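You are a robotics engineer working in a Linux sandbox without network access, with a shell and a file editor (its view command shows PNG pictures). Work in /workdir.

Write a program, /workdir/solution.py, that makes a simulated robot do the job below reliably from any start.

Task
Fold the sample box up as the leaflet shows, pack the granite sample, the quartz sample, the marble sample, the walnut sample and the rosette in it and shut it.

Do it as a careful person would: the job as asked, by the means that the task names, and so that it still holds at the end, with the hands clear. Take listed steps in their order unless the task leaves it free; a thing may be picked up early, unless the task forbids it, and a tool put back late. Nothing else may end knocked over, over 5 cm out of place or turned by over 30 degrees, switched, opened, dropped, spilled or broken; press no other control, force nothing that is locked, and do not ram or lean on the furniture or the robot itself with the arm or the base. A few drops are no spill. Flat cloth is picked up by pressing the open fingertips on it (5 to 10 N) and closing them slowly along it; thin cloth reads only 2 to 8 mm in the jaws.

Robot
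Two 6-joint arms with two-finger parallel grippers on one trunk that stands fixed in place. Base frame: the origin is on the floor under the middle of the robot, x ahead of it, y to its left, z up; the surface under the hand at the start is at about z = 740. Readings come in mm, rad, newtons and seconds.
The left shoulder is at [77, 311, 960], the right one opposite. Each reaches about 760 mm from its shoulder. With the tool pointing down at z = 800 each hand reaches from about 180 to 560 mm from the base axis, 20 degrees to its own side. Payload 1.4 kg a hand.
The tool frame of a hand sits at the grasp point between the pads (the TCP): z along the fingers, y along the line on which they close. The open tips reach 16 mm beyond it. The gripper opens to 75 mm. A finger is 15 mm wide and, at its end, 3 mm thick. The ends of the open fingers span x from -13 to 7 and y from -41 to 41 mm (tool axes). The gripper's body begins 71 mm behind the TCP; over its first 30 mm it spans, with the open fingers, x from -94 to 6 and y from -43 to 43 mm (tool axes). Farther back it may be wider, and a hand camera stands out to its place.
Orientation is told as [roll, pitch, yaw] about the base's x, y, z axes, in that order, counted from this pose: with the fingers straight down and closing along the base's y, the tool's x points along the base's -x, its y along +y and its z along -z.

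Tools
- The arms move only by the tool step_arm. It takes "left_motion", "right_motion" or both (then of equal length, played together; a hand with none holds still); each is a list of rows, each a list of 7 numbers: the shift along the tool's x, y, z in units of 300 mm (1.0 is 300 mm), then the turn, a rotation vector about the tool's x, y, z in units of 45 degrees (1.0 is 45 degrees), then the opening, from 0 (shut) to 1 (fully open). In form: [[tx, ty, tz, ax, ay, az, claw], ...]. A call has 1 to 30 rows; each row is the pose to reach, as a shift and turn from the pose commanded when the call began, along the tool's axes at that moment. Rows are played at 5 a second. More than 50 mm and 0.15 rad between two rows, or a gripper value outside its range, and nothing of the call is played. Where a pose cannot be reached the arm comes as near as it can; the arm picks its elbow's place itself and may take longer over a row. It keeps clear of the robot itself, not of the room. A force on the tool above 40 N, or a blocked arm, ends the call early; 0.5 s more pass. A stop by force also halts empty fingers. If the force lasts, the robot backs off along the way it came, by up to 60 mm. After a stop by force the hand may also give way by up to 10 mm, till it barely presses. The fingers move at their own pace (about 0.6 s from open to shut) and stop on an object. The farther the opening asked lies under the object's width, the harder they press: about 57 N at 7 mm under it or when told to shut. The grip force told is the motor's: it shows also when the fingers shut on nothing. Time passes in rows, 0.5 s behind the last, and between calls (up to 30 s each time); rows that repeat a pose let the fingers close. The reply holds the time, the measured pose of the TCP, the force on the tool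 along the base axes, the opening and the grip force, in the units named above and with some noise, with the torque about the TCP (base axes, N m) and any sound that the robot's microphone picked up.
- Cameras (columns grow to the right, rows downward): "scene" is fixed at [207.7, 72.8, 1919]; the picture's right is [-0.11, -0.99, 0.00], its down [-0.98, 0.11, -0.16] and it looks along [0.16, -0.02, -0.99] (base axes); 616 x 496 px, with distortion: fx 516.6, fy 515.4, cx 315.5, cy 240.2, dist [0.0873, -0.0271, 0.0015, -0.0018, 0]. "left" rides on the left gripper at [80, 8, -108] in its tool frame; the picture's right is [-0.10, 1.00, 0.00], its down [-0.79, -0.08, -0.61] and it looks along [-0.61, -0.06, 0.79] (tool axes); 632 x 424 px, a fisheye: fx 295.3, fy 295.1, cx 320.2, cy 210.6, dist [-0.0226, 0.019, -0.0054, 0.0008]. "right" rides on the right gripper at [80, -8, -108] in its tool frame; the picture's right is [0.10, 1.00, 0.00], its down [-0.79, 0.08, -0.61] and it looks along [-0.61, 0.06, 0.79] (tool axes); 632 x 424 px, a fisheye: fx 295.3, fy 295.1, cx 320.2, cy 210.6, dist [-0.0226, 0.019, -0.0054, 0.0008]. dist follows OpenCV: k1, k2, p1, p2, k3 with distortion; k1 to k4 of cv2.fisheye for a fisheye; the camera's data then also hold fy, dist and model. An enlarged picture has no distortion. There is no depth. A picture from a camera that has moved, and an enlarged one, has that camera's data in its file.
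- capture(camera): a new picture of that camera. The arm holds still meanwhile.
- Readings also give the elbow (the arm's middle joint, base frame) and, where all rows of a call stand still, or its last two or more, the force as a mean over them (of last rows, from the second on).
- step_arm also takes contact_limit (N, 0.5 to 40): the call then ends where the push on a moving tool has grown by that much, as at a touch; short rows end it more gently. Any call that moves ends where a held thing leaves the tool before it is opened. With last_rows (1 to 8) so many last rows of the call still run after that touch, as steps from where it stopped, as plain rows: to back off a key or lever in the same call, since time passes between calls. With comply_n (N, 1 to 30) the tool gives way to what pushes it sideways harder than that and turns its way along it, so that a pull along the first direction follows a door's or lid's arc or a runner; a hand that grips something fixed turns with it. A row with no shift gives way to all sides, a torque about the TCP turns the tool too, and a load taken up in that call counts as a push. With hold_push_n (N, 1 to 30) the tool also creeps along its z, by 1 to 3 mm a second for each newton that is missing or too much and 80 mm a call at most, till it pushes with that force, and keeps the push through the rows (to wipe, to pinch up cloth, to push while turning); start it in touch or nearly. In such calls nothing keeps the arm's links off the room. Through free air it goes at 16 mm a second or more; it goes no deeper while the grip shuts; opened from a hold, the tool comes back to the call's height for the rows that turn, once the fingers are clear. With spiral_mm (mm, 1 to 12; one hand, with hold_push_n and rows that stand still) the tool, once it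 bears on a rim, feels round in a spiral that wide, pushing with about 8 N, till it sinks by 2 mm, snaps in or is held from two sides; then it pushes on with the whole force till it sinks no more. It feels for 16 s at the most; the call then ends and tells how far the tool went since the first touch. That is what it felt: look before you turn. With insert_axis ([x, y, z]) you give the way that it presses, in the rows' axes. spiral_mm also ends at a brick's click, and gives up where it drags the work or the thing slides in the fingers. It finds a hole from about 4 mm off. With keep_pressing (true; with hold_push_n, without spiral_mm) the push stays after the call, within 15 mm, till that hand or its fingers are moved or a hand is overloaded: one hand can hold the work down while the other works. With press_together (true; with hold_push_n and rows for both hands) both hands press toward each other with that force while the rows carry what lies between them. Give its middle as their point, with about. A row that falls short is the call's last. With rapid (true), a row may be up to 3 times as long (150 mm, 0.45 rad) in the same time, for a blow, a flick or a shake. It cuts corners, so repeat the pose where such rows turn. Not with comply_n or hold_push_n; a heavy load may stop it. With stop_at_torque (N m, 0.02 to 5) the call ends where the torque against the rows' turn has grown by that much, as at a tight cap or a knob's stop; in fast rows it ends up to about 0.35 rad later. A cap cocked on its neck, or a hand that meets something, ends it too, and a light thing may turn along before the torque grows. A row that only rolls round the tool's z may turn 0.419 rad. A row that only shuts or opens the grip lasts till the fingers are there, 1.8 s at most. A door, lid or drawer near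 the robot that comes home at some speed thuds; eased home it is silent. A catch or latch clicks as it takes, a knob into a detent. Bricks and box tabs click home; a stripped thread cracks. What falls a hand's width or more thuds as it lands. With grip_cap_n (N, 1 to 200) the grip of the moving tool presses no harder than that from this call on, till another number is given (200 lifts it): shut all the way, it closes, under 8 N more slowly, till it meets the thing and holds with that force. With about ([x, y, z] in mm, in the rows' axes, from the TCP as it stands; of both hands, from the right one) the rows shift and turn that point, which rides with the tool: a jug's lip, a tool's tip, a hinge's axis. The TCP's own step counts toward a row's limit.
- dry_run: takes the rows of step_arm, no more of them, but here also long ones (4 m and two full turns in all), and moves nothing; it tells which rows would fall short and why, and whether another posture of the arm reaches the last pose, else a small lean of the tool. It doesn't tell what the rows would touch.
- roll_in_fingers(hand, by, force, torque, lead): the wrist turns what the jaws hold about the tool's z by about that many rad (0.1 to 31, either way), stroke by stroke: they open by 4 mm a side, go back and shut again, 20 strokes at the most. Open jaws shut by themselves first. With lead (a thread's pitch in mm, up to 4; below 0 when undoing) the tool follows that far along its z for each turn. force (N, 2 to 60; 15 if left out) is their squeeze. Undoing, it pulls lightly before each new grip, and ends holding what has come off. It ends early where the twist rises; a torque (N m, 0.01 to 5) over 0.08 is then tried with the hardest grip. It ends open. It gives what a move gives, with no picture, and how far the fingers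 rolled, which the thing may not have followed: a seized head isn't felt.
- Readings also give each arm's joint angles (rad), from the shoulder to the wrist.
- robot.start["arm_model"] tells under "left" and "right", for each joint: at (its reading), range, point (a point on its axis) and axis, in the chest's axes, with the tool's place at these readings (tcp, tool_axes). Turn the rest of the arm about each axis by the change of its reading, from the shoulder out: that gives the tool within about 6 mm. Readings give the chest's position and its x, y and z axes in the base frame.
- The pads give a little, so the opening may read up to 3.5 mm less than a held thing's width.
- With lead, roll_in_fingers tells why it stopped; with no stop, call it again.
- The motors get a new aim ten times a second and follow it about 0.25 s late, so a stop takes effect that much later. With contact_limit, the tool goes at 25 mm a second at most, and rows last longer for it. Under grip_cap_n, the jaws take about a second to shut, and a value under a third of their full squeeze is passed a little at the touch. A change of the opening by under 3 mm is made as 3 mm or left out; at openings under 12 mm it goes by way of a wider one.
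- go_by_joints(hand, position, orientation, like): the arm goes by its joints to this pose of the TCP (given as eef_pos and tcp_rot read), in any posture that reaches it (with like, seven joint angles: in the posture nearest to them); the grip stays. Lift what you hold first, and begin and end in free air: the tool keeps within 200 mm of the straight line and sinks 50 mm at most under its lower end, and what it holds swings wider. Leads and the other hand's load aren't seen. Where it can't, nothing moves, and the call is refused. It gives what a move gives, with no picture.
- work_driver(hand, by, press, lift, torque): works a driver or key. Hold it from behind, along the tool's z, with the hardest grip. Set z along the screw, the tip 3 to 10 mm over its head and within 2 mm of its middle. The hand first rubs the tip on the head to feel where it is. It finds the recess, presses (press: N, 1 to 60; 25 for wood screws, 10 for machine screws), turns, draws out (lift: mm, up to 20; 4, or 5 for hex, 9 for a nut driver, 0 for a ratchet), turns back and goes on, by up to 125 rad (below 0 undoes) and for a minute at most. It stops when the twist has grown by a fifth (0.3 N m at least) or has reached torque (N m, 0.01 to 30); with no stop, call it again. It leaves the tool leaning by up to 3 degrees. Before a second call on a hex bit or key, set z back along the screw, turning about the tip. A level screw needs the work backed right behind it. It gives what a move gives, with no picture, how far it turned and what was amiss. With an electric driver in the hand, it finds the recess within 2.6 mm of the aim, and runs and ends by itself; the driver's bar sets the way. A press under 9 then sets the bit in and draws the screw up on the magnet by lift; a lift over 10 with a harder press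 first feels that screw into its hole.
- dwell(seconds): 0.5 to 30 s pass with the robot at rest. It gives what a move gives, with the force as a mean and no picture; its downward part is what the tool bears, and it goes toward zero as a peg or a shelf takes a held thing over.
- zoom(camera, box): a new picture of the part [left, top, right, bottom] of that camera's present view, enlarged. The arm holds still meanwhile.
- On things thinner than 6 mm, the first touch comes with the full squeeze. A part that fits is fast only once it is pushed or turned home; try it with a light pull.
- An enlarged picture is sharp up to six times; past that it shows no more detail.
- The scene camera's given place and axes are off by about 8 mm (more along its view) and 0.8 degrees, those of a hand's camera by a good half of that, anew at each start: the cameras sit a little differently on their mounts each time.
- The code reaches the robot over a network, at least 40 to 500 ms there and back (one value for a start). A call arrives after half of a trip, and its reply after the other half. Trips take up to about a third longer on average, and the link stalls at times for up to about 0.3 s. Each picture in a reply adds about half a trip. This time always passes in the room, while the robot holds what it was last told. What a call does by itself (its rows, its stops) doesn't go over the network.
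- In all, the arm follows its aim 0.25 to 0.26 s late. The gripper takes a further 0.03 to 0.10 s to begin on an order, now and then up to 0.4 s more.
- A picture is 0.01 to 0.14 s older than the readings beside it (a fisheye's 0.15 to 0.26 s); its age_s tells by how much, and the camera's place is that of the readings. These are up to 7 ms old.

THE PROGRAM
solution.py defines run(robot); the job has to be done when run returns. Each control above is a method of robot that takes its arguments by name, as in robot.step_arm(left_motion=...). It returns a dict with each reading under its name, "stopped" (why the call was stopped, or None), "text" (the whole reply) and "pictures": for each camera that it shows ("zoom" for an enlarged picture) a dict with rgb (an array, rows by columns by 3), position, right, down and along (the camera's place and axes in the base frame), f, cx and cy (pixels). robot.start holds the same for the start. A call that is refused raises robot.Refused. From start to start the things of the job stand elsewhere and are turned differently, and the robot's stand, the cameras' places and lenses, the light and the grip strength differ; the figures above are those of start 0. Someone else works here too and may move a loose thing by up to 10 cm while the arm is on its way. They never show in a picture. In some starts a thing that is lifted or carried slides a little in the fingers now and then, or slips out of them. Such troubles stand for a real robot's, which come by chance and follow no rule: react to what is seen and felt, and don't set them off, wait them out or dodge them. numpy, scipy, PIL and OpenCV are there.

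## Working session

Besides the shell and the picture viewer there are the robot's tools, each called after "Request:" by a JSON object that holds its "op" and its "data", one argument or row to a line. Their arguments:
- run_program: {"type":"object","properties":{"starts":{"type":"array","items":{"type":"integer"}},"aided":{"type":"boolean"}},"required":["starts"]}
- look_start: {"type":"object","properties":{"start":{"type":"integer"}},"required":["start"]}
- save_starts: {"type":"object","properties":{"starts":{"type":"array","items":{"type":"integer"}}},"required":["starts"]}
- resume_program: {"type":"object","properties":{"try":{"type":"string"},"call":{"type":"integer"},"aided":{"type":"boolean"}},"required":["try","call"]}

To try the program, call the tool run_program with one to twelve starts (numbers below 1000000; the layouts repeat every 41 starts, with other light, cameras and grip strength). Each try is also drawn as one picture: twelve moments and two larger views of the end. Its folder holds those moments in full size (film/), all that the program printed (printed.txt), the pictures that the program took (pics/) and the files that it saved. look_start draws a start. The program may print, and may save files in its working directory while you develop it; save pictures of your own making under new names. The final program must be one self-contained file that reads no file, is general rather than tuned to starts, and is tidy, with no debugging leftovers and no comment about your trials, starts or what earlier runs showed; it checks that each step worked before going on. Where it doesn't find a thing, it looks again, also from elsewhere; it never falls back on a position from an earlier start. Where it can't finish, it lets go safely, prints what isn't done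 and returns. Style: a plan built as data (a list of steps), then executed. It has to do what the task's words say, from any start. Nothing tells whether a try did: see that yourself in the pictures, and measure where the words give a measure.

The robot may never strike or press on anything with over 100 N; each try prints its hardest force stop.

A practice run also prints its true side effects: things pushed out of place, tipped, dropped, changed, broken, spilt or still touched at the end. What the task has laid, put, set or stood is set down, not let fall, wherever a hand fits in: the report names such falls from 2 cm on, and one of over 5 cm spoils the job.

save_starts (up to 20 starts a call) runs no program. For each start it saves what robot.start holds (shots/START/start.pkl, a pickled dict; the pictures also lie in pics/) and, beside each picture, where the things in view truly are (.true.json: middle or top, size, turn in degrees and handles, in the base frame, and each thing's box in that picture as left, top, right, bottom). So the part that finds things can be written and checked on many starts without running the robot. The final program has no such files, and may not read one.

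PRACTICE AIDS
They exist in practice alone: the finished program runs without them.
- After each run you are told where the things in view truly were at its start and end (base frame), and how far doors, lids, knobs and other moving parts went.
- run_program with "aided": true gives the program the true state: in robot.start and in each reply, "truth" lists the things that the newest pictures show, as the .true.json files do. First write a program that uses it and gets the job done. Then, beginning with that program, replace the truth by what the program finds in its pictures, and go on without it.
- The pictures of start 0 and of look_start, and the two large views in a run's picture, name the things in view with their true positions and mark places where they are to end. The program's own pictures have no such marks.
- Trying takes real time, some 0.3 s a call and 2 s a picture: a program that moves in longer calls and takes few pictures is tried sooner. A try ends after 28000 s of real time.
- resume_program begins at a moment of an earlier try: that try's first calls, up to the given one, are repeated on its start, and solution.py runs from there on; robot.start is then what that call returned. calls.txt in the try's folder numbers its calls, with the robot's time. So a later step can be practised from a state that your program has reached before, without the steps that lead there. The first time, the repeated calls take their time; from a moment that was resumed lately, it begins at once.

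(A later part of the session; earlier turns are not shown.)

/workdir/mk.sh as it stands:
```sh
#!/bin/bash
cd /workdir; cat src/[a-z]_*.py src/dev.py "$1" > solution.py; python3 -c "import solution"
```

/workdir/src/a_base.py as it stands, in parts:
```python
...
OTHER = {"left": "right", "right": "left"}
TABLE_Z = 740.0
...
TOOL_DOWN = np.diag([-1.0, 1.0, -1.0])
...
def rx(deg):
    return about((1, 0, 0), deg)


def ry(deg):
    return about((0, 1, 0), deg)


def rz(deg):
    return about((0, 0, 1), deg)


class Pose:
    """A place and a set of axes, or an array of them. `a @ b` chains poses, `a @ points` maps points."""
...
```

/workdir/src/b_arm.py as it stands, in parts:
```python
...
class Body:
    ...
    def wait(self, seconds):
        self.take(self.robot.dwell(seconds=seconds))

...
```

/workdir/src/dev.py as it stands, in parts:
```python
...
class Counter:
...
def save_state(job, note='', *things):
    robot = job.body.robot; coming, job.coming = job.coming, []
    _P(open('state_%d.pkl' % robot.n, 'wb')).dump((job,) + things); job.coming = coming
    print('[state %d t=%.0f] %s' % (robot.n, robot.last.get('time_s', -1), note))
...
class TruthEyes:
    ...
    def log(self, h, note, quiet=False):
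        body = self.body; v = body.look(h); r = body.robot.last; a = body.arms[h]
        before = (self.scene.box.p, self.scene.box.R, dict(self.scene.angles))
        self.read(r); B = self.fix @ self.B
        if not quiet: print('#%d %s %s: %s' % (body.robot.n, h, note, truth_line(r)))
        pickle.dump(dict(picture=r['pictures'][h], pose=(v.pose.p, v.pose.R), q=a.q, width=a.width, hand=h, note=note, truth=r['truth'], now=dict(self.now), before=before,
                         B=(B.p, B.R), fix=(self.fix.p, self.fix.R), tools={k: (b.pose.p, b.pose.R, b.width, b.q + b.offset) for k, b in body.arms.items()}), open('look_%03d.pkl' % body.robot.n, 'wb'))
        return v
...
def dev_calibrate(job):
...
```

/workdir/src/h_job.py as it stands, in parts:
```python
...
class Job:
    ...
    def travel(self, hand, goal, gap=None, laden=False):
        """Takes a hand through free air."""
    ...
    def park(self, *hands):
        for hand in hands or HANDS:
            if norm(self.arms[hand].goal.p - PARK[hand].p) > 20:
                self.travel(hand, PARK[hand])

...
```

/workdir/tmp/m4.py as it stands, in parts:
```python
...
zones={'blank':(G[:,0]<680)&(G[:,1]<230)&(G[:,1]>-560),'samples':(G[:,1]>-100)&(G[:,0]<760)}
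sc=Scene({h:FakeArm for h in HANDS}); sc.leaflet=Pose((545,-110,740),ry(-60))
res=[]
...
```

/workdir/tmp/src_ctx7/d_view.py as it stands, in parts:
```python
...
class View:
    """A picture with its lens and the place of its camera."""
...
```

```bash
cd /workdir && sed -i 's/^sc=Scene/class FakeArm: offset=np.zeros(6)\nsc=Scene/' tmp/m4.py && time python3 tmp/m4.py; cat src/b_arm.py src/c_box.py src/d_view.py
```

```text
4768
left blank (250, 0, 1080, 10, -15, 0) 0.84 (250, 80, 1080, 10, -15, -45) 0.82 0.99
left samples (250, 0, 1080, 30, 0, 45) 0.88 (250, 240, 1080, 20, 0, -45) 0.87 1.00
right blank (250, -240, 1040, 10, 0, 0) 0.83 (250, -160, 1080, 10, 15, -45) 0.77 1.00
right samples (250, -80, 1080, 10, 15, 90) 0.94 (350, -80, 1080, 10, 15, 90) 0.91 0.99


# ------------------------------------------------------------------ motion

FRICTION_LAG = vec(0.17, 0.36, 0.23, 0.17, 0.23, 0.17)    # degrees that a joint trails its aim
GIVE = np.degrees(1 / vec(80, 80, 80, 10, 10, 10))        # degrees per N m that a joint yields
SAG = vec(0, 0.035, 0.04, 0.35, 0.1, 0)                   # the same for what the readings don't show
LONGEST_LAG, LAG_PER_NEWTON = 42.0, 4.0                   # mm; an arm that trails its aim by more counts as blocked,
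WIDEST_LAG = 8.4                                          # and so does one whose big joints trail by more degrees
OPEN = 75.0
TIP = vec(0, 0, 16)
NO_PUSH = np.zeros(6)


def camera_pose(picture):
    R = np.c_[picture["right"], picture["down"], picture["along"]]
    return Pose(picture["position"], Rotation.from_matrix(R).as_matrix())


class Arm:
    """One arm. Poses are true ones: the readings corrected by the calibration."""

    def __init__(self, name, start):
        self.name = name
        self.offset = np.zeros(6)
        self.read(start)
        self.mount_told = self.told.inv() @ camera_pose(start["pictures"][name])
        self.mount = self.mount_told
        self.gap, self.in_doubt = OPEN, False
        self.aim_at_reading()

    def read(self, reply):
        n = self.name
        self.told = Pose(reply[n + "_eef_pos"], Rotation.from_euler("xyz", reply[n + "_tcp_rot"]).as_matrix() @ TOOL_DOWN)
        self.q = joints_for(n, self.told)
        self.width, self.grip = reply[n + "_gripper_width"], reply[n + "_grip_force"]
        self.force = np.array(reply[n + "_wrist_force"])

    def aim_at_reading(self):
        self.aim, self.q_goal, self.lead, self.push = self.told, self.q, np.zeros(6), NO_PUSH

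    def recover_aim(self):
        """At rest in free air: where the arm is well off its goal after a stop, so is the commanded pose."""
        off = tool_at(self.name, self.q_goal).inv() @ self.told
        if norm(off.p) > 3.5 or norm(log_rot(off.R)) > 0.025:
            self.aim = self.aim @ off
        self.in_doubt = False

    def bend(self, q):
        return self.offset + SAG * weight_torques(self.name, q)

    def pose_at(self, q):
        return tool_at(self.name, q + self.bend(q))

    @property
    def pose(self):
        return self.pose_at(self.q)

    @property
    def goal(self):
        return self.pose_at(self.q_goal)

    def solve(self, goal):
        """The joint readings at which the tool truly has this pose."""
        q = joints_for(self.name, goal)
        return q - self.bend(q)

    def next_aim(self, goal, push):
        """The pose to command so that the tool gets to `goal` and exerts the wrench `push`."""
        q = self.solve(goal)
        self.lead = np.clip(self.lead + 3 * (q - self.q_goal), -FRICTION_LAG, FRICTION_LAG)
        self.q_goal, self.push = q, push
        give = GIVE * joint_torques(self.name, q, push)
        excess = norm(tool_at(self.name, q + give).p - tool_at(self.name, q).p) - LAG_PER_NEWTON * norm(push[:3])
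        q = q + self.lead + give / max(1, excess / LONGEST_LAG, np.abs(give[:3]).max() / WIDEST_LAG)
        return tool_at(self.name, np.clip(q, LOWEST + 0.2, HIGHEST - 0.2))


class To:
    """A waypoint: pose, opening (mm) and loads; what is left out stays as it was.

    A load is a force (N) that the tool is to exert and the point of the tool where it does so."""

    def __init__(self, pose=None, gap=None, loads=None, speed=150.0, rows=1):
        self.pose, self.gap, self.loads, self.speed, self.rows = pose, gap, loads, speed, rows

    def placed(self, frame):
        return To(self.pose and frame @ self.pose, self.gap,
                  self.loads and [(frame.R @ force, point) for force, point in self.loads], self.speed, self.rows)

    def wrench(self, pose):
        return sum((np.r_[force, np.cross(pose.R @ point, force)] for force, point in self.loads), NO_PUSH)


class Body:
    """Both arms and the cameras."""

    def __init__(self, robot):
        self.robot = robot
        self.arms = {h: Arm(h, robot.start) for h in HANDS}
        self.heard = ""

    def take(self, reply):
        self.heard += str(reply.get("heard") or "")
        for arm in self.arms.values():
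            arm.read(reply)
        return reply

    def wait(self, seconds):
        self.take(self.robot.dwell(seconds=seconds))

    @staticmethod
    def rows_of(arm, way):
        pose, gap, push, rows = arm.goal, arm.gap, arm.push, []
        for to in way:
            end = to.pose or pose
            end_gap = gap if to.gap is None else float(np.clip(to.gap, 0, OPEN))
            end_push = push if to.loads is None else to.wrench(end)
            travel, turn = norm(end.p - pose.p), norm(log_rot(end.R @ pose.R.T))
            loading = norm(end_push[:3]) - norm(push[:3])
            n = int(np.ceil(max(to.rows, travel / (to.speed / 5), turn / (to.speed / 1500), loading / 3, -loading / 8) - 1e-6))
            for t in np.arange(1, n + 1) / n:
                rows.append((pose.towards(end, t), gap + t * (end_gap - gap), push + t * (end_push - push)))
            pose, gap, push = end, end_gap, end_push
        return rows

    def move(self, ways, frame=None, **options):
        """Plays waypoints, {hand: [waypoint, ...]}, given in `frame`; returns why it was stopped, or None."""
        rows = {h: self.rows_of(self.arms[h], [to.placed(frame) if frame else to for to in way]) for h, way in ways.items()}
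        longest = vec(47, 0.14) * (3 if options.get("rapid") else 1)
        aims = [{h: (self.arms[h].aim, self.arms[h].gap) for h in rows}]
        for i in range(max(len(r) for r in rows.values())):
            last, new = aims[-1], {}
            for h, r in rows.items():
                pose, gap, push = r[min(i, len(r) - 1)]
                new[h] = (self.arms[h].next_aim(pose, push), gap)
            steps = [last[h][0].inv() @ new[h][0] for h in rows]
            n = int(max((vec(norm(d.p), norm(log_rot(d.R))) / longest).max() for d in steps)) + 1
            aims += [{h: (last[h][0].towards(new[h][0], k / n), new[h][1]) for h in rows} for k in range(1, n + 1)]
        for first in range(1, len(aims), 30):
            motion = {}
            for h in rows:
                arm = self.arms[h]
                origin, motion[h + "_motion"] = arm.aim.inv(), []
                for arm.aim, arm.gap in (row[h] for row in aims[first:first + 30]):
                    d = origin @ arm.aim
                    motion[h + "_motion"].append([*(d.p / 300), *(log_rot(d.R) / (np.pi / 4)), arm.gap / OPEN])
            reply = self.take(self.robot.step_arm(**motion, **options))
            for h in rows:
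                self.arms[h].in_doubt |= any("out of reach" in key for key in reply)
            if reply["stopped"]:
                for arm in self.arms.values():
                    arm.in_doubt = True
                    arm.aim_at_reading()
                return reply["stopped"]
        return None

    def swing(self, hand, stops, gap=None):
        """Waypoints that take the arm by its joints through the joint angles `stops`."""
        arm, way = self.arms[hand], []
        q = arm.q_goal
        for end in np.clip(stops, LOWEST + 1, HIGHEST - 1):
            poses = tool_at(hand, q + np.outer(np.linspace(0, 1, 9), end - q))
            turn = sum(norm(log_rot(b @ a.T)) for a, b in zip(poses.R, poses.R[1:]))
            n = int(np.ceil(max(norm(np.diff(poses.p, axis=0)).sum() / 70, turn / 0.26)))
            way += [To(arm.pose_at(q + (end - q) * k / n), gap, [], speed=1000) for k in range(1, n + 1)]
            q = end
        return way

    def look(self, hand):
        """A picture of a hand's camera, placed by the calibration."""
        arm = self.arms[hand]
        return View(self.robot.capture(camera=hand)["pictures"][hand], arm.pose @ arm.mount)


# ----------------------------------------------------------------- the box
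# Box frame: origin on the table under the middle of the floor, y toward the lid, z up.

CARD = 3.0
HALF_OUTLINE = [
    (36.5, -188.6), (37.7, -191.5), (68.9, -191.5), (70.7, -188.6), (90.7, -188.6), (94.2, -133.8), (97.6, -133.6),
    (97.4, -79.3), (100.2, -79.3), (100.2, -138), (135.8, -138), (145.8, -118), (146, -79.2), (147.8, -79.2),
    (147.8, 79.2), (146, 79.2), (145.8, 118), (135.8, 138), (100.2, 138), (100.2, 79.2), (97.2, 79.2), (97, 134),
    (93, 134), (92.9, 140), (100.8, 141.7), (110.7, 148.4), (119, 157.9), (127.9, 171.5), (135.3, 187.5),
    (135.3, 263.7), (93.2, 279.7), (93, 287), (87.7, 287), (75.7, 330)]


def mirrored(half):
    return np.array(half + [(-x, y) for x, y in half[::-1]], float)


OUTLINE = mirrored(HALF_OUTLINE)
SLOTS = [np.array([(s * 34.7, -77.4), (s * 34.7, -72.5), (s * 71.9, -72.5), (s * 71.9, -77.4)])[::s] for s in (1, -1)]


def edge_points(polygons, step=5.0, shortest=8.0):
    """Points along the sides of anticlockwise polygons, with their outward normals."""
    points, normals = [], []
    for polygon in polygons:
        for a, b in zip(polygon, np.roll(polygon, -1, 0)):
            length = np.linalg.norm(b - a)
            if length >= shortest:
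                n = max(1, int((length - 4) / step))
                d = (b - a) / length
                points.append(a + np.outer(2 + (np.arange(n) + 0.5) / n * (length - 4), d))
                normals.append(np.tile([d[1], -d[0]], (n, 1)))
    return np.concatenate(points), np.concatenate(normals)


class Panel:
    """A panel as it lies in the flat blank: its parent, a point of its crease, the way out from there, its corners."""

    def __init__(self, parent, crease, out, corners, spread=45.0, width=None):
        self.parent, self.crease, self.out = parent, vec(*crease, CARD / 2), vec(*out, 0)
        self.axis = np.cross(self.out, UP)
        corners = np.array(corners, float)
        area = (corners[:, 0] * np.roll(corners[:, 1], -1) - corners[:, 1] * np.roll(corners[:, 0], -1)).sum()
        self.corners = corners if area > 0 else corners[::-1]
        self.width = np.median(np.sort((self.corners - crease) @ out)[-2:]) if width is None else width
        self.grips = (-spread, 0, spread)
        low, high = corners.min(0) + 8, corners.max(0) - 4
        inside = [p for p in np.mgrid[low[0]:high[0]:16, low[1]:high[1]:16].reshape(2, -1).T
                  if cv2.pointPolygonTest(np.float32(corners), tuple(p), False) > 0]
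        flat = np.array([*self.corners, *edge_points([self.corners], 12)[0], *inside])
        self.points = np.c_[flat, np.full(len(flat), CARD / 2)]

    def frame(self, along=0.0):
        """On the table under the crease: x outward, y along the crease."""
        return Pose(self.crease * (1, 1, 0) - along * self.axis, np.c_[self.out, -self.axis, UP])


PANELS = {
    "floor": Panel(None, (0, 0), (0, 1), mirrored([(96.5, -81.6), (96.5, 81.6)])),
    "front wall": Panel("floor", (0, -81.6), (0, -1), mirrored([(97.5, -132.6), (97.5, -81.6)])),
    "wall top": Panel("front wall", (0, -132.6), (0, -1), mirrored([(93.8, -139.5), (94.2, -132.6)])),
    "inner wall": Panel("wall top", (0, -139.5), (0, -1), mirrored(HALF_OUTLINE[:5] + [(93.8, -139.5)]), 15, 49.1),
    "back wall": Panel("floor", (0, 81.6), (0, 1), mirrored([(97.1, 81.6), (97.1, 132.6)])),
    "lid": Panel("back wall", (0, 132.6), (0, 1), mirrored([(93, 132.6), (93, 285.7)])),
    "lid flap": Panel("lid", (0, 285.7), (0, 1), mirrored([(88, 285.7), (75.7, 330)]), 30)}
SIDES = {"right": 1, "left": -1}
for side, s in SIDES.items():
    PANELS[side + " side"] = Panel("floor", (s * 96.5, 0), (s, 0), [(s * x, y) for x, y in (
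        (96.5, -78), (147.8, -78), (147.8, 78), (96.5, 78))])
    for end, e in (("front", -1), ("back", 1)):
        PANELS[f"{side} {end} ear"] = Panel(side + " side", (s * 123, e * 78), (0, e), [(s * x, e * y) for x, y in (
            (100.2, 78), (100.2, 138), (135.8, 138), (145.8, 118), (146, 78))])
    PANELS[side + " lid wing"] = Panel("lid", (s * 92.4, 225), (s, 0), [(s * x, y) for x, y in (
        [(92.4, 140)] + HALF_OUTLINE[24:30] + [(92.4, 280)])], 20)


def fold(angles):
    """Where each panel's flat coordinates get to with the creases at these angles (numbers or arrays)."""
    poses = {}
    for name, panel in PANELS.items():
        R = about(panel.axis, angles.get(name, 0.0))
        turn = Pose(panel.crease - R @ panel.crease, R)
        poses[name] = poses[panel.parent] @ turn if panel.parent else turn
    return poses


def card_points(angles, without=()):
    poses = fold(angles)
    return np.concatenate([poses[name] @ panel.points for name, panel in PANELS.items() if name not in without])


# Each sample's length, width and height, and its place in the box: x, y and the axis along which the fingers close.
SAMPLES = {"granite sample": (50, 50, 20), "quartz sample": (50, 50, 20), "marble sample": (50, 50, 20),
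           "walnut sample": (70, 45, 19), "rosette": (56, 56, 20)}
PLACES = {"granite sample": (-56, 34, "y"), "quartz sample": (0, 34, "y"), "marble sample": (56, 34, "y"),
          "walnut sample": (-40, -29, "y"), "rosette": (42, -29, "x")}


def sample_points(name):
    """Points round the top of a sample, in its own frame."""
    length, width, height = SAMPLES[name]
    return np.array([(x * length / 2, y * width / 2, height) for x, y in product(np.linspace(-1, 1, 5), repeat=2)])


# ----------------------------------------------------------------- cameras

class View:
    """A picture with its lens and the place of its camera."""

    def __init__(self, picture, pose=None):
        self.rgb = np.asarray(picture["rgb"])
        self.pose = camera_pose(picture) if pose is None else pose
        self.focal = vec(picture["f"], picture.get("fy", picture["f"]))
        self.centre = vec(picture["cx"], picture["cy"])
        self.model, self.dist = picture.get("model"), picture.get("dist")

    def project(self, points, pose=None):
        c = (pose or self.pose).inv() @ points
        x, y, z, k = c[..., 0], c[..., 1], c[..., 2], self.dist
        if self.model == "fisheye":
            r = np.hypot(x, y) + 1e-9
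            a = np.arctan2(r, z)
            s = a * (1 + a ** 2 * (k[0] + a ** 2 * (k[1] + a ** 2 * (k[2] + a ** 2 * k[3])))) / r
            u, v = np.where(a < 1.06, x * s, -9), y * s
        else:
            z = np.maximum(z, 1e-3)
            u, v = np.clip(x / z, -1.5, 1.5), np.clip(y / z, -1.5, 1.5)
            if self.model == "radial":
                r2 = u * u + v * v
                s = 1 + r2 * (k[0] + r2 * (k[1] + r2 * k[4]))
                u, v = u * s + 2 * k[2] * u * v + k[3] * (r2 + 2 * u * u), v * s + k[2] * (r2 + 2 * v * v) + 2 * k[3] * u * v
        return np.stack([u, v], -1) * self.focal + self.centre


def sample(image, uv, outside=0):
    """Bilinear values of an image at pixel places of any shape."""
    uv = np.asarray(uv, np.float32)
    flat = uv.reshape(1, -1, 2) if uv.ndim != 3 else uv
    out = cv2.remap(image, flat, None, cv2.INTER_LINEAR, borderMode=cv2.BORDER_CONSTANT, borderValue=outside)
    return out.reshape(uv.shape[:-1] + image.shape[2:])


# --------------------------------------------------------------- the blank

def dark_mask(view):
    """Where the picture shows the black grippers (or anything else as dark)."""
    value = cv2.GaussianBlur(view.rgb.max(2), (0, 0), 1)
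    mask = cv2.morphologyEx((value < 0.45 * np.percentile(value, 90)).astype(np.uint8), cv2.MORPH_OPEN, np.ones((5, 5)))
    return cv2.dilate(mask, np.ones((9, 9))).astype(np.float32)


def find_edges(image, blocked, uv, normal, reach):
    """The steepest fall of brightness along each normal: its distance and whether there is one."""
    blur = max(0.7, reach / 12)
    steps = np.arange(-reach - 1, reach + 1.01, 0.5)
    line = uv[:, None] + steps[None, :, None] * normal[:, None]
    value = sample(cv2.GaussianBlur(image, (0, 0), blur), line)
    bad = sample(blocked, line, 1) > 0.01
    fall = np.where(bad[:, 1:-1], 0, value[:, :-2] - value[:, 2:])
    i = np.clip(fall.argmax(1), 1, fall.shape[1] - 2)
    a, b, c = (fall[np.arange(len(i)), i + k] for k in (-1, 0, 1))
    distance = steps[1:-1][i] + 0.5 * np.clip(0.5 * (a - c) / (a - 2 * b + c - 1e-6), -1, 1)
    return distance, (b > 5.6 / blur) & (a > 0) & (c > 0) & ~bad[:, len(steps) // 2]


def fit_blank(view, blank, reaches=(30, 20, 12, 8, 5, 3, 3)):
    """The camera's pose relative to the flat blank, its information matrix and the count of agreeing edge points."""
    flat, normals = edge_points([OUTLINE] + SLOTS)
    slit = (np.abs(np.abs(flat[:, 0]) - 98.5) < 2.5) & (np.abs(flat[:, 1]) < 139) & (np.abs(normals[:, 0]) > 0.9)
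    narrow = slit | ((np.abs(flat[:, 1] + 75) < 4) & (np.abs(flat[:, 0]) < 73))
    points = np.c_[flat, np.full(len(flat), CARD)]
    normals = np.c_[normals, np.zeros(len(flat))]
    blue, blocked = view.rgb[..., 2].astype(np.float32), dark_mask(view)
    camera = blank.inv() @ view.pose
    for reach in reaches:
        uv = view.project(points, camera)
        along = unit(view.project(points + np.cross(UP, normals), camera) - uv + 1e-9)
        n = np.c_[along[:, 1], -along[:, 0]]
        n *= np.sign(((view.project(points + normals, camera) - uv) * n).sum(1))[:, None]
        distance, found = find_edges(blue, blocked, uv, n, reach)
        found &= ~narrow | (reach <= 4)
        J = np.stack([((view.project(points, nudge(camera, e)) - uv) * n).sum(1) / e.sum()
                      for e in np.diag([0.1] * 3 + [1e-3] * 3)], 1)
        J[~found] = 0
        x = np.zeros(6)
        for k in range(8):
            weight = found / (1 + ((distance - J @ x) / max(0.4, reach / 4 / (1 + k / 3))) ** 2) ** 2
            H = (J.T * weight) @ J + np.diag([1e-3] * 3 + [1e2] * 3)
            x = np.linalg.solve(H, (J.T * weight) @ distance)
        camera = nudge(camera, x)
    return camera, H, int((weight > 0.5).sum())


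# ------------------------------------------------------------- calibration

def calibrate(arms, shots, blank):
    """Fits joint offsets, camera mounts and the blank's pose to shots (hand, q, camera in the blank, information)."""
    fixed = []
    for hand, q, seen, H in shots:
        spread = 0.3 ** 2 * np.linalg.inv(H) + np.diag([0.5 ** 2] * 3 + [np.radians(0.12) ** 2] * 3)
        fixed.append((q + SAG * weight_torques(hand, q), np.linalg.cholesky(np.linalg.inv(spread)).T))
    prior = np.r_[np.tile(np.r_[[0.8, 0.6, 0.6, 1.5, 1.5, 1.5], [4.0] * 3, np.radians([0.5] * 3)], 2), 50, 50, 0.3, 0.3]

    def unpack(x):
        x = x * prior
        mounts = {h: nudge(arms[h].mount_told, x[12 * i + 6:12 * i + 12]) for i, h in enumerate(HANDS)}
        return {h: x[12 * i:12 * i + 6] for i, h in enumerate(HANDS)}, mounts, nudge(blank, [*x[24:27], 0, 0, x[27]])

    def misses(x):
        offsets, mounts, place = unpack(x)
        out = []
        for (hand, _, seen, _), (q, weight) in zip(shots, fixed):
            d = (place @ seen).inv() @ tool_at(hand, q + offsets[hand]) @ mounts[hand]
            out.append(weight @ np.r_[d.p, log_rot(d.R)])
        return np.r_[np.concatenate(out), x]

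    best = least_squares(misses, np.zeros(28), loss="soft_l1", f_scale=2.0, max_nfev=12)
    offsets, mounts, place = unpack(best.x)
    for h in HANDS:
        arms[h].offset, arms[h].mount = offsets[h], mounts[h]
    return place, np.linalg.norm(best.fun[:-28].reshape(-1, 6), axis=1)
real	0m5.043s
user	0m5.158s
sys	0m0.064s
```

```bash
cd /workdir && cat > exp/e55.py <<'EOF'
def overlook(x, y, z, pitch, roll, spin):
    return Pose((x, y, z), rx(roll) @ ry(-pitch) @ rz(spin) @ TOOL_DOWN)
SURVEY = [('right', overlook(250, -240, 1040, 10, 0, 0)), ('right', overlook(250, -160, 1080, 10, 15, -45)), ('left', overlook(250, 240, 1080, 20, 0, -45)), ('left', overlook(250, 0, 1080, 30, 0, 45))]
def run(robot):
    job = Job(Counter(robot)); job.eyes = TruthEyes(job.body, job.scene); job.eyes.view = View(robot.start['pictures']['scene'])
    job.scene.edge, job.scene.leaflet = 150, Pose((545, -110, TABLE_Z), ry(-60))
    for h, P in SURVEY:
        job.park(OTHER[h]); job.travel(h, P); job.body.wait(0.5); job.eyes.log(h, 'survey', True)
    dev_calibrate(job)
    save_state(job, 'calibrated')
EOF
./mk.sh exp/e55.py && cat src/h_job.py
```

```text
# ----------------------------------------------------------------- the job

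PARK = {hand: Pose((235, s * 480, 960), rz(-s * 50) @ TOOL_DOWN) for hand, s in (("left", 1), ("right", -1))}
RAISED = 13.0    # a panel that stands off the table by this angle can be forked


def differ(a, b):
    """How far the corners of the box lie apart at two poses."""
    return norm(a.p - b.p) + 2 * abs(wrap(a.yaw() - b.yaw()))


class Job:
    def __init__(self, robot):
        self.body = Body(robot)
        self.arms = self.body.arms
        self.scene = Scene(self.arms)
        self.eyes = Eyes(self.body, self.scene)
        self.coming = []

    # Moving about

    def way_room(self, hand, stops, gap, laden):
        """The room along a way by the joints: at its tightest, and at its two ends."""
        scene, other = self.scene, self.arms[OTHER[hand]]
        stops = np.clip(stops, LOWEST + 1, HIGHEST - 1)
        q = np.concatenate([np.linspace(a, b, 10) for a, b in zip(stops, stops[1:])]) + self.arms[hand].offset
        tools, body = tool_at(hand, q), balls(hand, q)
        rooms = [apart(body, balls(other.name, other.q + other.offset)), (scene.off_furniture(body) - BALL_RADII).min(-1),
                 tools.p[:, 2] - TABLE_Z - 40]
        if scene.box:
            card = tools.inv().spread(scene.box @ card_points(scene.angles))
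            rooms.append(off_hand(card, 50 if laden else gap).min(-1))
            if laden:
                rooms.append(outside(card, vec(-42, -30, -10), vec(42, 30, 22)).min(-1))
        rooms = np.array(rooms)
        return (rooms - np.minimum(rooms[:, [0, -1]].min(1) - 3, 20)[:, None]).min()

    def travel(self, hand, goal, gap=None, laden=False):
        """Takes a hand through free air."""
        arm = self.arms[hand]
        gap = arm.gap if gap is None else gap
        start, end = arm.q_goal, arm.solve(goal)
        ways = [[end]]
        for height in (870, 930, 1000, 1080):
            first, last = (arm.solve(p.shifted(UP * max(0, height - p.p[2]))) for p in (arm.goal, goal))
            ways += [[first, last, end], [first, arm.solve(PARK[hand].shifted(UP * max(0, height - 960))), last, end]]
        ways = ways[:1] + ways[1::2] + ways[2::2]
        rooms = [self.way_room(hand, [start] + way, gap, laden) for way in ways]
        stop = self.body.move({hand: self.body.swing(hand, ways[np.argmax(np.minimum(rooms, 0))], gap) + [To(rows=2)]}, rapid=not laden)
        if arm.in_doubt and not stop:
            self.body.wait(0.6)
            arm.recover_aim()
            stop = self.body.move({hand: [To(goal, gap, rows=2)]})
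        return stop

    def park(self, *hands):
        for hand in hands or HANDS:
            if norm(self.arms[hand].goal.p - PARK[hand].p) > 20:
                self.travel(hand, PARK[hand])

    def hover(self, hand, stroke):
        """Takes a hand to where a stroke begins and looks; tells whether the box is about where it was thought to be."""
        box, first = self.scene.box, stroke.keys()[0]
        stop = self.travel(hand, box @ first.pose, first.gap)
        self.eyes.check_box(hand)
        return not stop and differ(box, self.scene.box) < 25

    def play(self, hand, way, box=None, cap=200):
        return self.body.move({hand: way}, box or self.scene.box, grip_cap_n=cap)

    # Making room

    def carry(self, hand, pick, boxes):
        self.park(OTHER[hand])
        if not self.hover(hand, self.scene.handles()[pick]):
            return False
        handle, end = self.scene.handles()[pick], boxes[-1]
        way = [to.placed(self.scene.box) for to in handle.land()] + [handle.at(out=2).placed(box) for box in boxes[1:]]
        stop = self.play(hand, way + [handle.at(rows=3).placed(end)], Pose())
        self.scene.box = self.arms[hand].pose @ handle.at().pose.inv()
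        self.scene.box = on_table(*self.scene.box.p[:2], self.scene.box.yaw())
        self.play(hand, handle.leave())
        self.eyes.check_box(hand)
        return not stop and differ(end, self.scene.box) < 30

    def arrange(self, step):
        """Finds a hand with room for the step, carrying the box where it must."""
        scene = self.scene
        for attempt in range(6):
            act = step.act(scene.angles)
            cast = scene.cast(act, scene.box)
            if cast.score > (9 if attempt == 0 else -5) and cast.room > 7:
                break
            legs = scene.carrying(act, self.wishes(step))
            if legs is None and cast.room <= TIGHT and scene.samples:
                self.clear_away()
            elif not legs:
                break
            else:
                all(self.carry(*leg) for leg in legs)
        else:
            cast = scene.cast(step.act(scene.angles), scene.box)
        if cast.room <= 0:
            raise Trouble("no hand has room for it")
        return cast

    def wishes(self, step):
        angles, acts = self.scene.angles, []
        for before, after in zip([step] + self.coming, self.coming[:3]):
            angles = {**angles, **before.leaves}
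            acts.append(after.act(angles))
        return acts

    def begin(self, step):
        """Has the helping hand hold the box and the main hand hover; gives the main hand and the strokes."""
        for _ in range(4):
            cast = self.arrange(step)
            hand, helper = cast.hand, OTHER[cast.hand]

            def strokes():
                return [kinds[i] for kinds, i in zip(step.kinds(self.scene.angles), cast.picks)]

            if len(cast.picks) > 1:
                self.park(hand)
                if not self.hover(helper, strokes()[1]):
                    continue
                holder = strokes()[1]
                self.play(helper, holder.land())
                self.hover(hand, strokes()[0])
                return hand, [strokes()[0], holder] + strokes()[2:]
            self.park(helper)
            if self.hover(hand, strokes()[0]):
                return hand, strokes()
        raise Trouble("the box does not stay in its place")

    def finish(self, hand, stroke, holder=None):
        box = self.scene.box
        self.play(hand, stroke.leave())
        if holder:
            self.play(OTHER[hand], holder.leave(), box)

    # Folding

    def flip(self, step):
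        hand, (flip,) = self.begin(step)
        roll = 0
        stop = self.play(hand, flip.land()) or self.play(hand, [To(gap=0)], cap=flip.SQUEEZE)
        if not stop and flip.gripped(self.arms[hand].width):
            for k in (1, 2):
                stop = stop or self.play(hand, flip.roll(roll, k * flip.ROLL / 2), cap=flip.SQUEEZE + k % 2)
                roll = roll if stop else k * flip.ROLL / 2
        self.play(hand, flip.leave(roll))
        self.eyes.check_box(hand, step.leaves)

    def crease(self, step):
        """Forks a panel, bends it over, holds it there till the crease has set and lets it spring back."""
        hand, strokes = self.begin(step)
        if not self.play(hand, strokes[0].fork() + strokes[0].bend()):
            self.body.wait(4)
        self.finish(hand, *strokes)
        self.eyes.check_box(hand, step.leaves)

    def backing(self, hand, roll, box, finger=1):
        """Where the tip of the finger that backs the front wall is."""
        arm = self.arms[hand]
        return box.inv() @ (arm.pose @ vec(0, finger * roll.side * arm.width / 2, 16))

    def back_up(self, hand, roll, gap, load):
        """Plays a waypoint of the beak and moves its aim till the backing fingertip holds the wall upright."""
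        for _ in range(4):
            if self.play(hand, [roll.beak(gap, load)]):
                return False
            miss = -84 - self.backing(hand, roll, self.scene.box)[1]
            print(gap, load, 'lead', roll.lead, tip(self, hand, vec(0, roll.side * self.arms[hand].width / 2, 16)))
            if abs(miss) < 2.5:
                return True
            roll.lead += 0.8 * miss
        return False

    def roll(self, step):
        hand, (roll, holder, *pinches, second, prop) = self.begin(step)
        first = next(pinch for pinch in pinches if pinch.name != second.name)
        helper, box, self.body.heard = OTHER[hand], self.scene.box, ""
        N = lambda h, text: (print(tip(self, hand, vec(0, roll.side * self.arms[hand].width / 2, 16)), '|', tip(self, helper)), self.eyes.note(h, text))
        self.play(hand, roll.land() + roll.stand())
        ok = (self.back_up(hand, roll, 70, 0) and not any(self.play(hand, [roll.beak(24, load)]) for load in (0, 0.3, 0.55))
              and self.back_up(hand, roll, 24, 0.8))
        N(hand, "beak")
        if not ok or abs(self.backing(hand, roll, box)[2] - 38) > 11: raise Trouble('beak')
        self.play(helper, holder.leave())
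        self.scene.angles.update(roll.moves)
        self.travel(helper, box @ first.keys()[0].pose, first.keys()[0].gap)
        self.play(helper, first.land())
        N(helper, "A")
        self.play(helper, first.leave())
        self.travel(helper, box @ second.keys()[0].pose, second.keys()[0].gap)
        self.play(helper, second.land(10))
        N(helper, "B")
        save_state(self, 'B', hand, roll, second, prop)
        self.roll2(step, hand, roll, second, prop)

    def roll2(self, step, hand, roll, second, prop):
        helper = OTHER[hand]
        N = lambda h, text: (print(tip(self, hand, vec(0, -roll.side * self.arms[hand].width / 2, 16))), self.eyes.note(h, text))
        roll.lead = 0
        self.play(hand, roll.roll())
        N(hand, "rolled")
        self.play(helper, second.leave())
        self.travel(helper, self.scene.box @ prop.keys()[0].pose, 0)
        self.play(helper, prop.fork() + prop.bend())
        N(helper, "propped")
        save_state(self, 'propped', hand, roll, second, prop)
        height = 60
        for press in (16, 24, 24, 30, 30, 30, 30, 30):
            self.play(hand, [roll.push(height - 5, press), To(rows=2)])
            self.body.wait(1)
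            height = self.backing(hand, roll, self.scene.box, -1)[2]
            N(hand, "pushed %d" % press)
            if height < 35:
                break
        self.play(hand, [roll.palm(0, 22, rows=6)])
        N(hand, "squeezed " + self.body.heard)
        for k in range(16):
            self.play(hand, [To(rows=1)])
            self.play(hand, [roll.palm(0, 30)], cap=7)
            self.body.wait(3.5)
            N(hand, "pressed " + self.body.heard)
            if self.body.heard.count("click") > 1:
                break
        self.play(helper, prop.leave())
        self.finish(hand, roll)
        self.eyes.check_box(hand, step.leaves)

    # Packing

    def reach_for(self, hand, name, stroke):
        """Takes a hand to where a stroke on a sample begins and looks; tells whether the sample is still about there."""
        place, first = self.scene.samples[name], stroke.keys()[0]
        self.park(OTHER[hand])
        stop = self.travel(hand, place @ first.pose, first.gap)
        self.eyes.check_sample(hand, name)
        return not stop and name in self.scene.samples and differ(place, self.scene.samples[name]) < 30

    def slide(self, name, least_y=-999):
        way = self.scene.sliding(name, least_y)
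        if way is None:
            return False
        hand, slide = way
        if self.reach_for(hand, name, slide):
            place = self.scene.samples[name]
            self.play(hand, slide.draw(), place)
            print(tip(self, hand), 'slide', name, place.p, place.yaw(), '->', place @ (slide.way * slide.length), 'lean', np.degrees(np.arccos(-slide.R[2, 2])))
            self.eyes.note(hand, 'drawn')
            self.play(hand, slide.leave(), place)
            self.scene.samples[name] = place @ Pose(slide.way * slide.length)
            self.eyes.check_sample(hand, name)
            print('  now', self.scene.samples[name].p, self.scene.samples[name].yaw())
        return True

    def pack(self, step):
        name, scene, arm = step.sample, self.scene, self.arms["left"]
        self.arrange(step)
        grips = scene.grips(name)
        if grips is None:
            self.slide(name)
            return
        take, put = grips
        if not self.reach_for("left", name, take):
            return
        place = scene.samples[name]
        self.play("left", [take.at(22, OPEN), take.at(0, OPEN, speed=80), take.at(0, take.width + 6, rows=2)], place)
        self.play("left", [To(gap=0), take.at(0), take.at(68, speed=100)], place, take.FORCE)
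        print(tip(self, 'left'))
        if abs(arm.width - take.width + 1) < 5:
            del scene.samples[name]
            self.travel("left", scene.box @ put.keys()[0].pose, laden=True)
            self.eyes.check_box("left")
            self.play("left", [put.at(65), put.at(8, speed=100), put.at(-2, speed=40), To(rows=2)], cap=take.FORCE)
            print(tip(self, 'left'))
            self.eyes.note("left", 'put')
            self.play("left", [put.at(0, put.width + 7, rows=3), put.at(25, put.width + 7, speed=80), put.at(75, put.width)])
        self.eyes.check_sample("left", name)

    # Shutting

    def steer(self, tucks, goals, leads, rounds):
        """Plays a waypoint of both hands and moves their aims till the fingertips are there."""
        box = self.scene.box
        for _ in range(rounds):
            if self.body.move({h: [goals[h].placed(Pose(leads[h])), To(rows=2)] for h in tucks}, box):
                return False
            misses = {h: goals[h].pose @ TIP - box.inv() @ (self.arms[h].pose @ TIP) for h in tucks}
            print('   ', *[(h[0], misses[h], leads[h]) for h in HANDS])
            for h in tucks:
                leads[h] = np.clip(leads[h] + misses[h] * (0.9, 0.7, 0.7), -22, 22)
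            if max(np.abs(m * (2, 1, 1)).max() for m in misses.values()) < 3:
                break
        return True


class Step:
    """One step of the plan: what does it, its strokes (the main one first) and the angles that it is to leave."""

    def __init__(self, title, do, kinds, leaves, least, tries=4):
        self.title, self.do, self.kinds, self.leaves, self.least, self.tries = title, do, kinds, leaves, least, tries

    def act(self, angles):
        return Act(angles, *self.kinds(angles))

    def done(self, scene):
        return all(scene.angles[name] >= angle for name, angle in self.least.items())


def bend_steps(title, name, least):
    return [Step(title, Job.flip, lambda angles: [Flip.kinds(name, angles)], {name: 16}, {name: RAISED}, 7),
            Step(title, Job.crease, lambda angles: [Bend.kinds(name, angles)], {name: 70}, {name: least})]


def flatten_step(name):
    return Step(f"crease the {name} well", Job.crease, lambda angles: [Flatten.kinds(name)], {name: 95}, {name: 88})


def ear_step(name):
    rest = 72 if "back" in name else 63
    return Step(f"fold the {name} in", Job.crease, lambda angles: [Twist.kinds(name, angles), Hold.kinds((-25, 0, 25))], {name: rest}, {name: rest - 5})


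class PackStep(Step):
    def __init__(self, name):
        super().__init__(f"pack the {name}", Job.pack, lambda angles: [Put.kinds(name)], {}, {}, 10)
        self.sample = name

    def done(self, scene):
        return self.sample in scene.packed


def roll_kinds(angles):
    right, left = (Pinch.kinds(side + " side", angles, (95,), (-50, -25, 0, 25, 50)) for side in SIDES)
    return [Roll.kinds(angles), Hold.kinds((20, 40)), right, left, right + left, Prop.kinds(angles)]


def make_plan(sides):
    plan = []
    for side in sides:
        plan += bend_steps(f"fold the {side} side up", side + " side", 61)
    plan += bend_steps("crease the inner wall", "inner wall", 58)
    for name in (sides[0] + " lid wing", sides[1] + " lid wing", "lid flap"):
        plan += bend_steps(f"crease the {name}", name, 55) + [flatten_step(name)]
    plan += [ear_step(f"{side} {end} ear") for end in ("front", "back") for side in sides]
    plan += [Step("lift the back wall", Job.crease, lambda angles: [Heave.kinds(angles), Hold.kinds((-40, -10))],
                  {"back wall": 34}, {"back wall": 29}),
             Step("fold the back wall up", Job.crease, lambda angles: [Shove.kinds(angles), Hold.kinds((-58, -45), 28)],
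                  {"back wall": 44}, {"back wall": 40}),
             Step("fold the front wall up", Job.crease, lambda angles: [Raise.kinds(angles), Hold.kinds((10, 35))],
                  {"front wall": 36}, {"front wall": 26}),
             Step("roll the inner wall in", Job.roll, roll_kinds,
                  {"front wall": 90, "wall top": 85, "inner wall": 95, "right side": 89, "left side": 89}, {"front wall": 84, "wall top": 68}, 1)]
    plan += [PackStep(name) for name in SAMPLES]
    return plan
```

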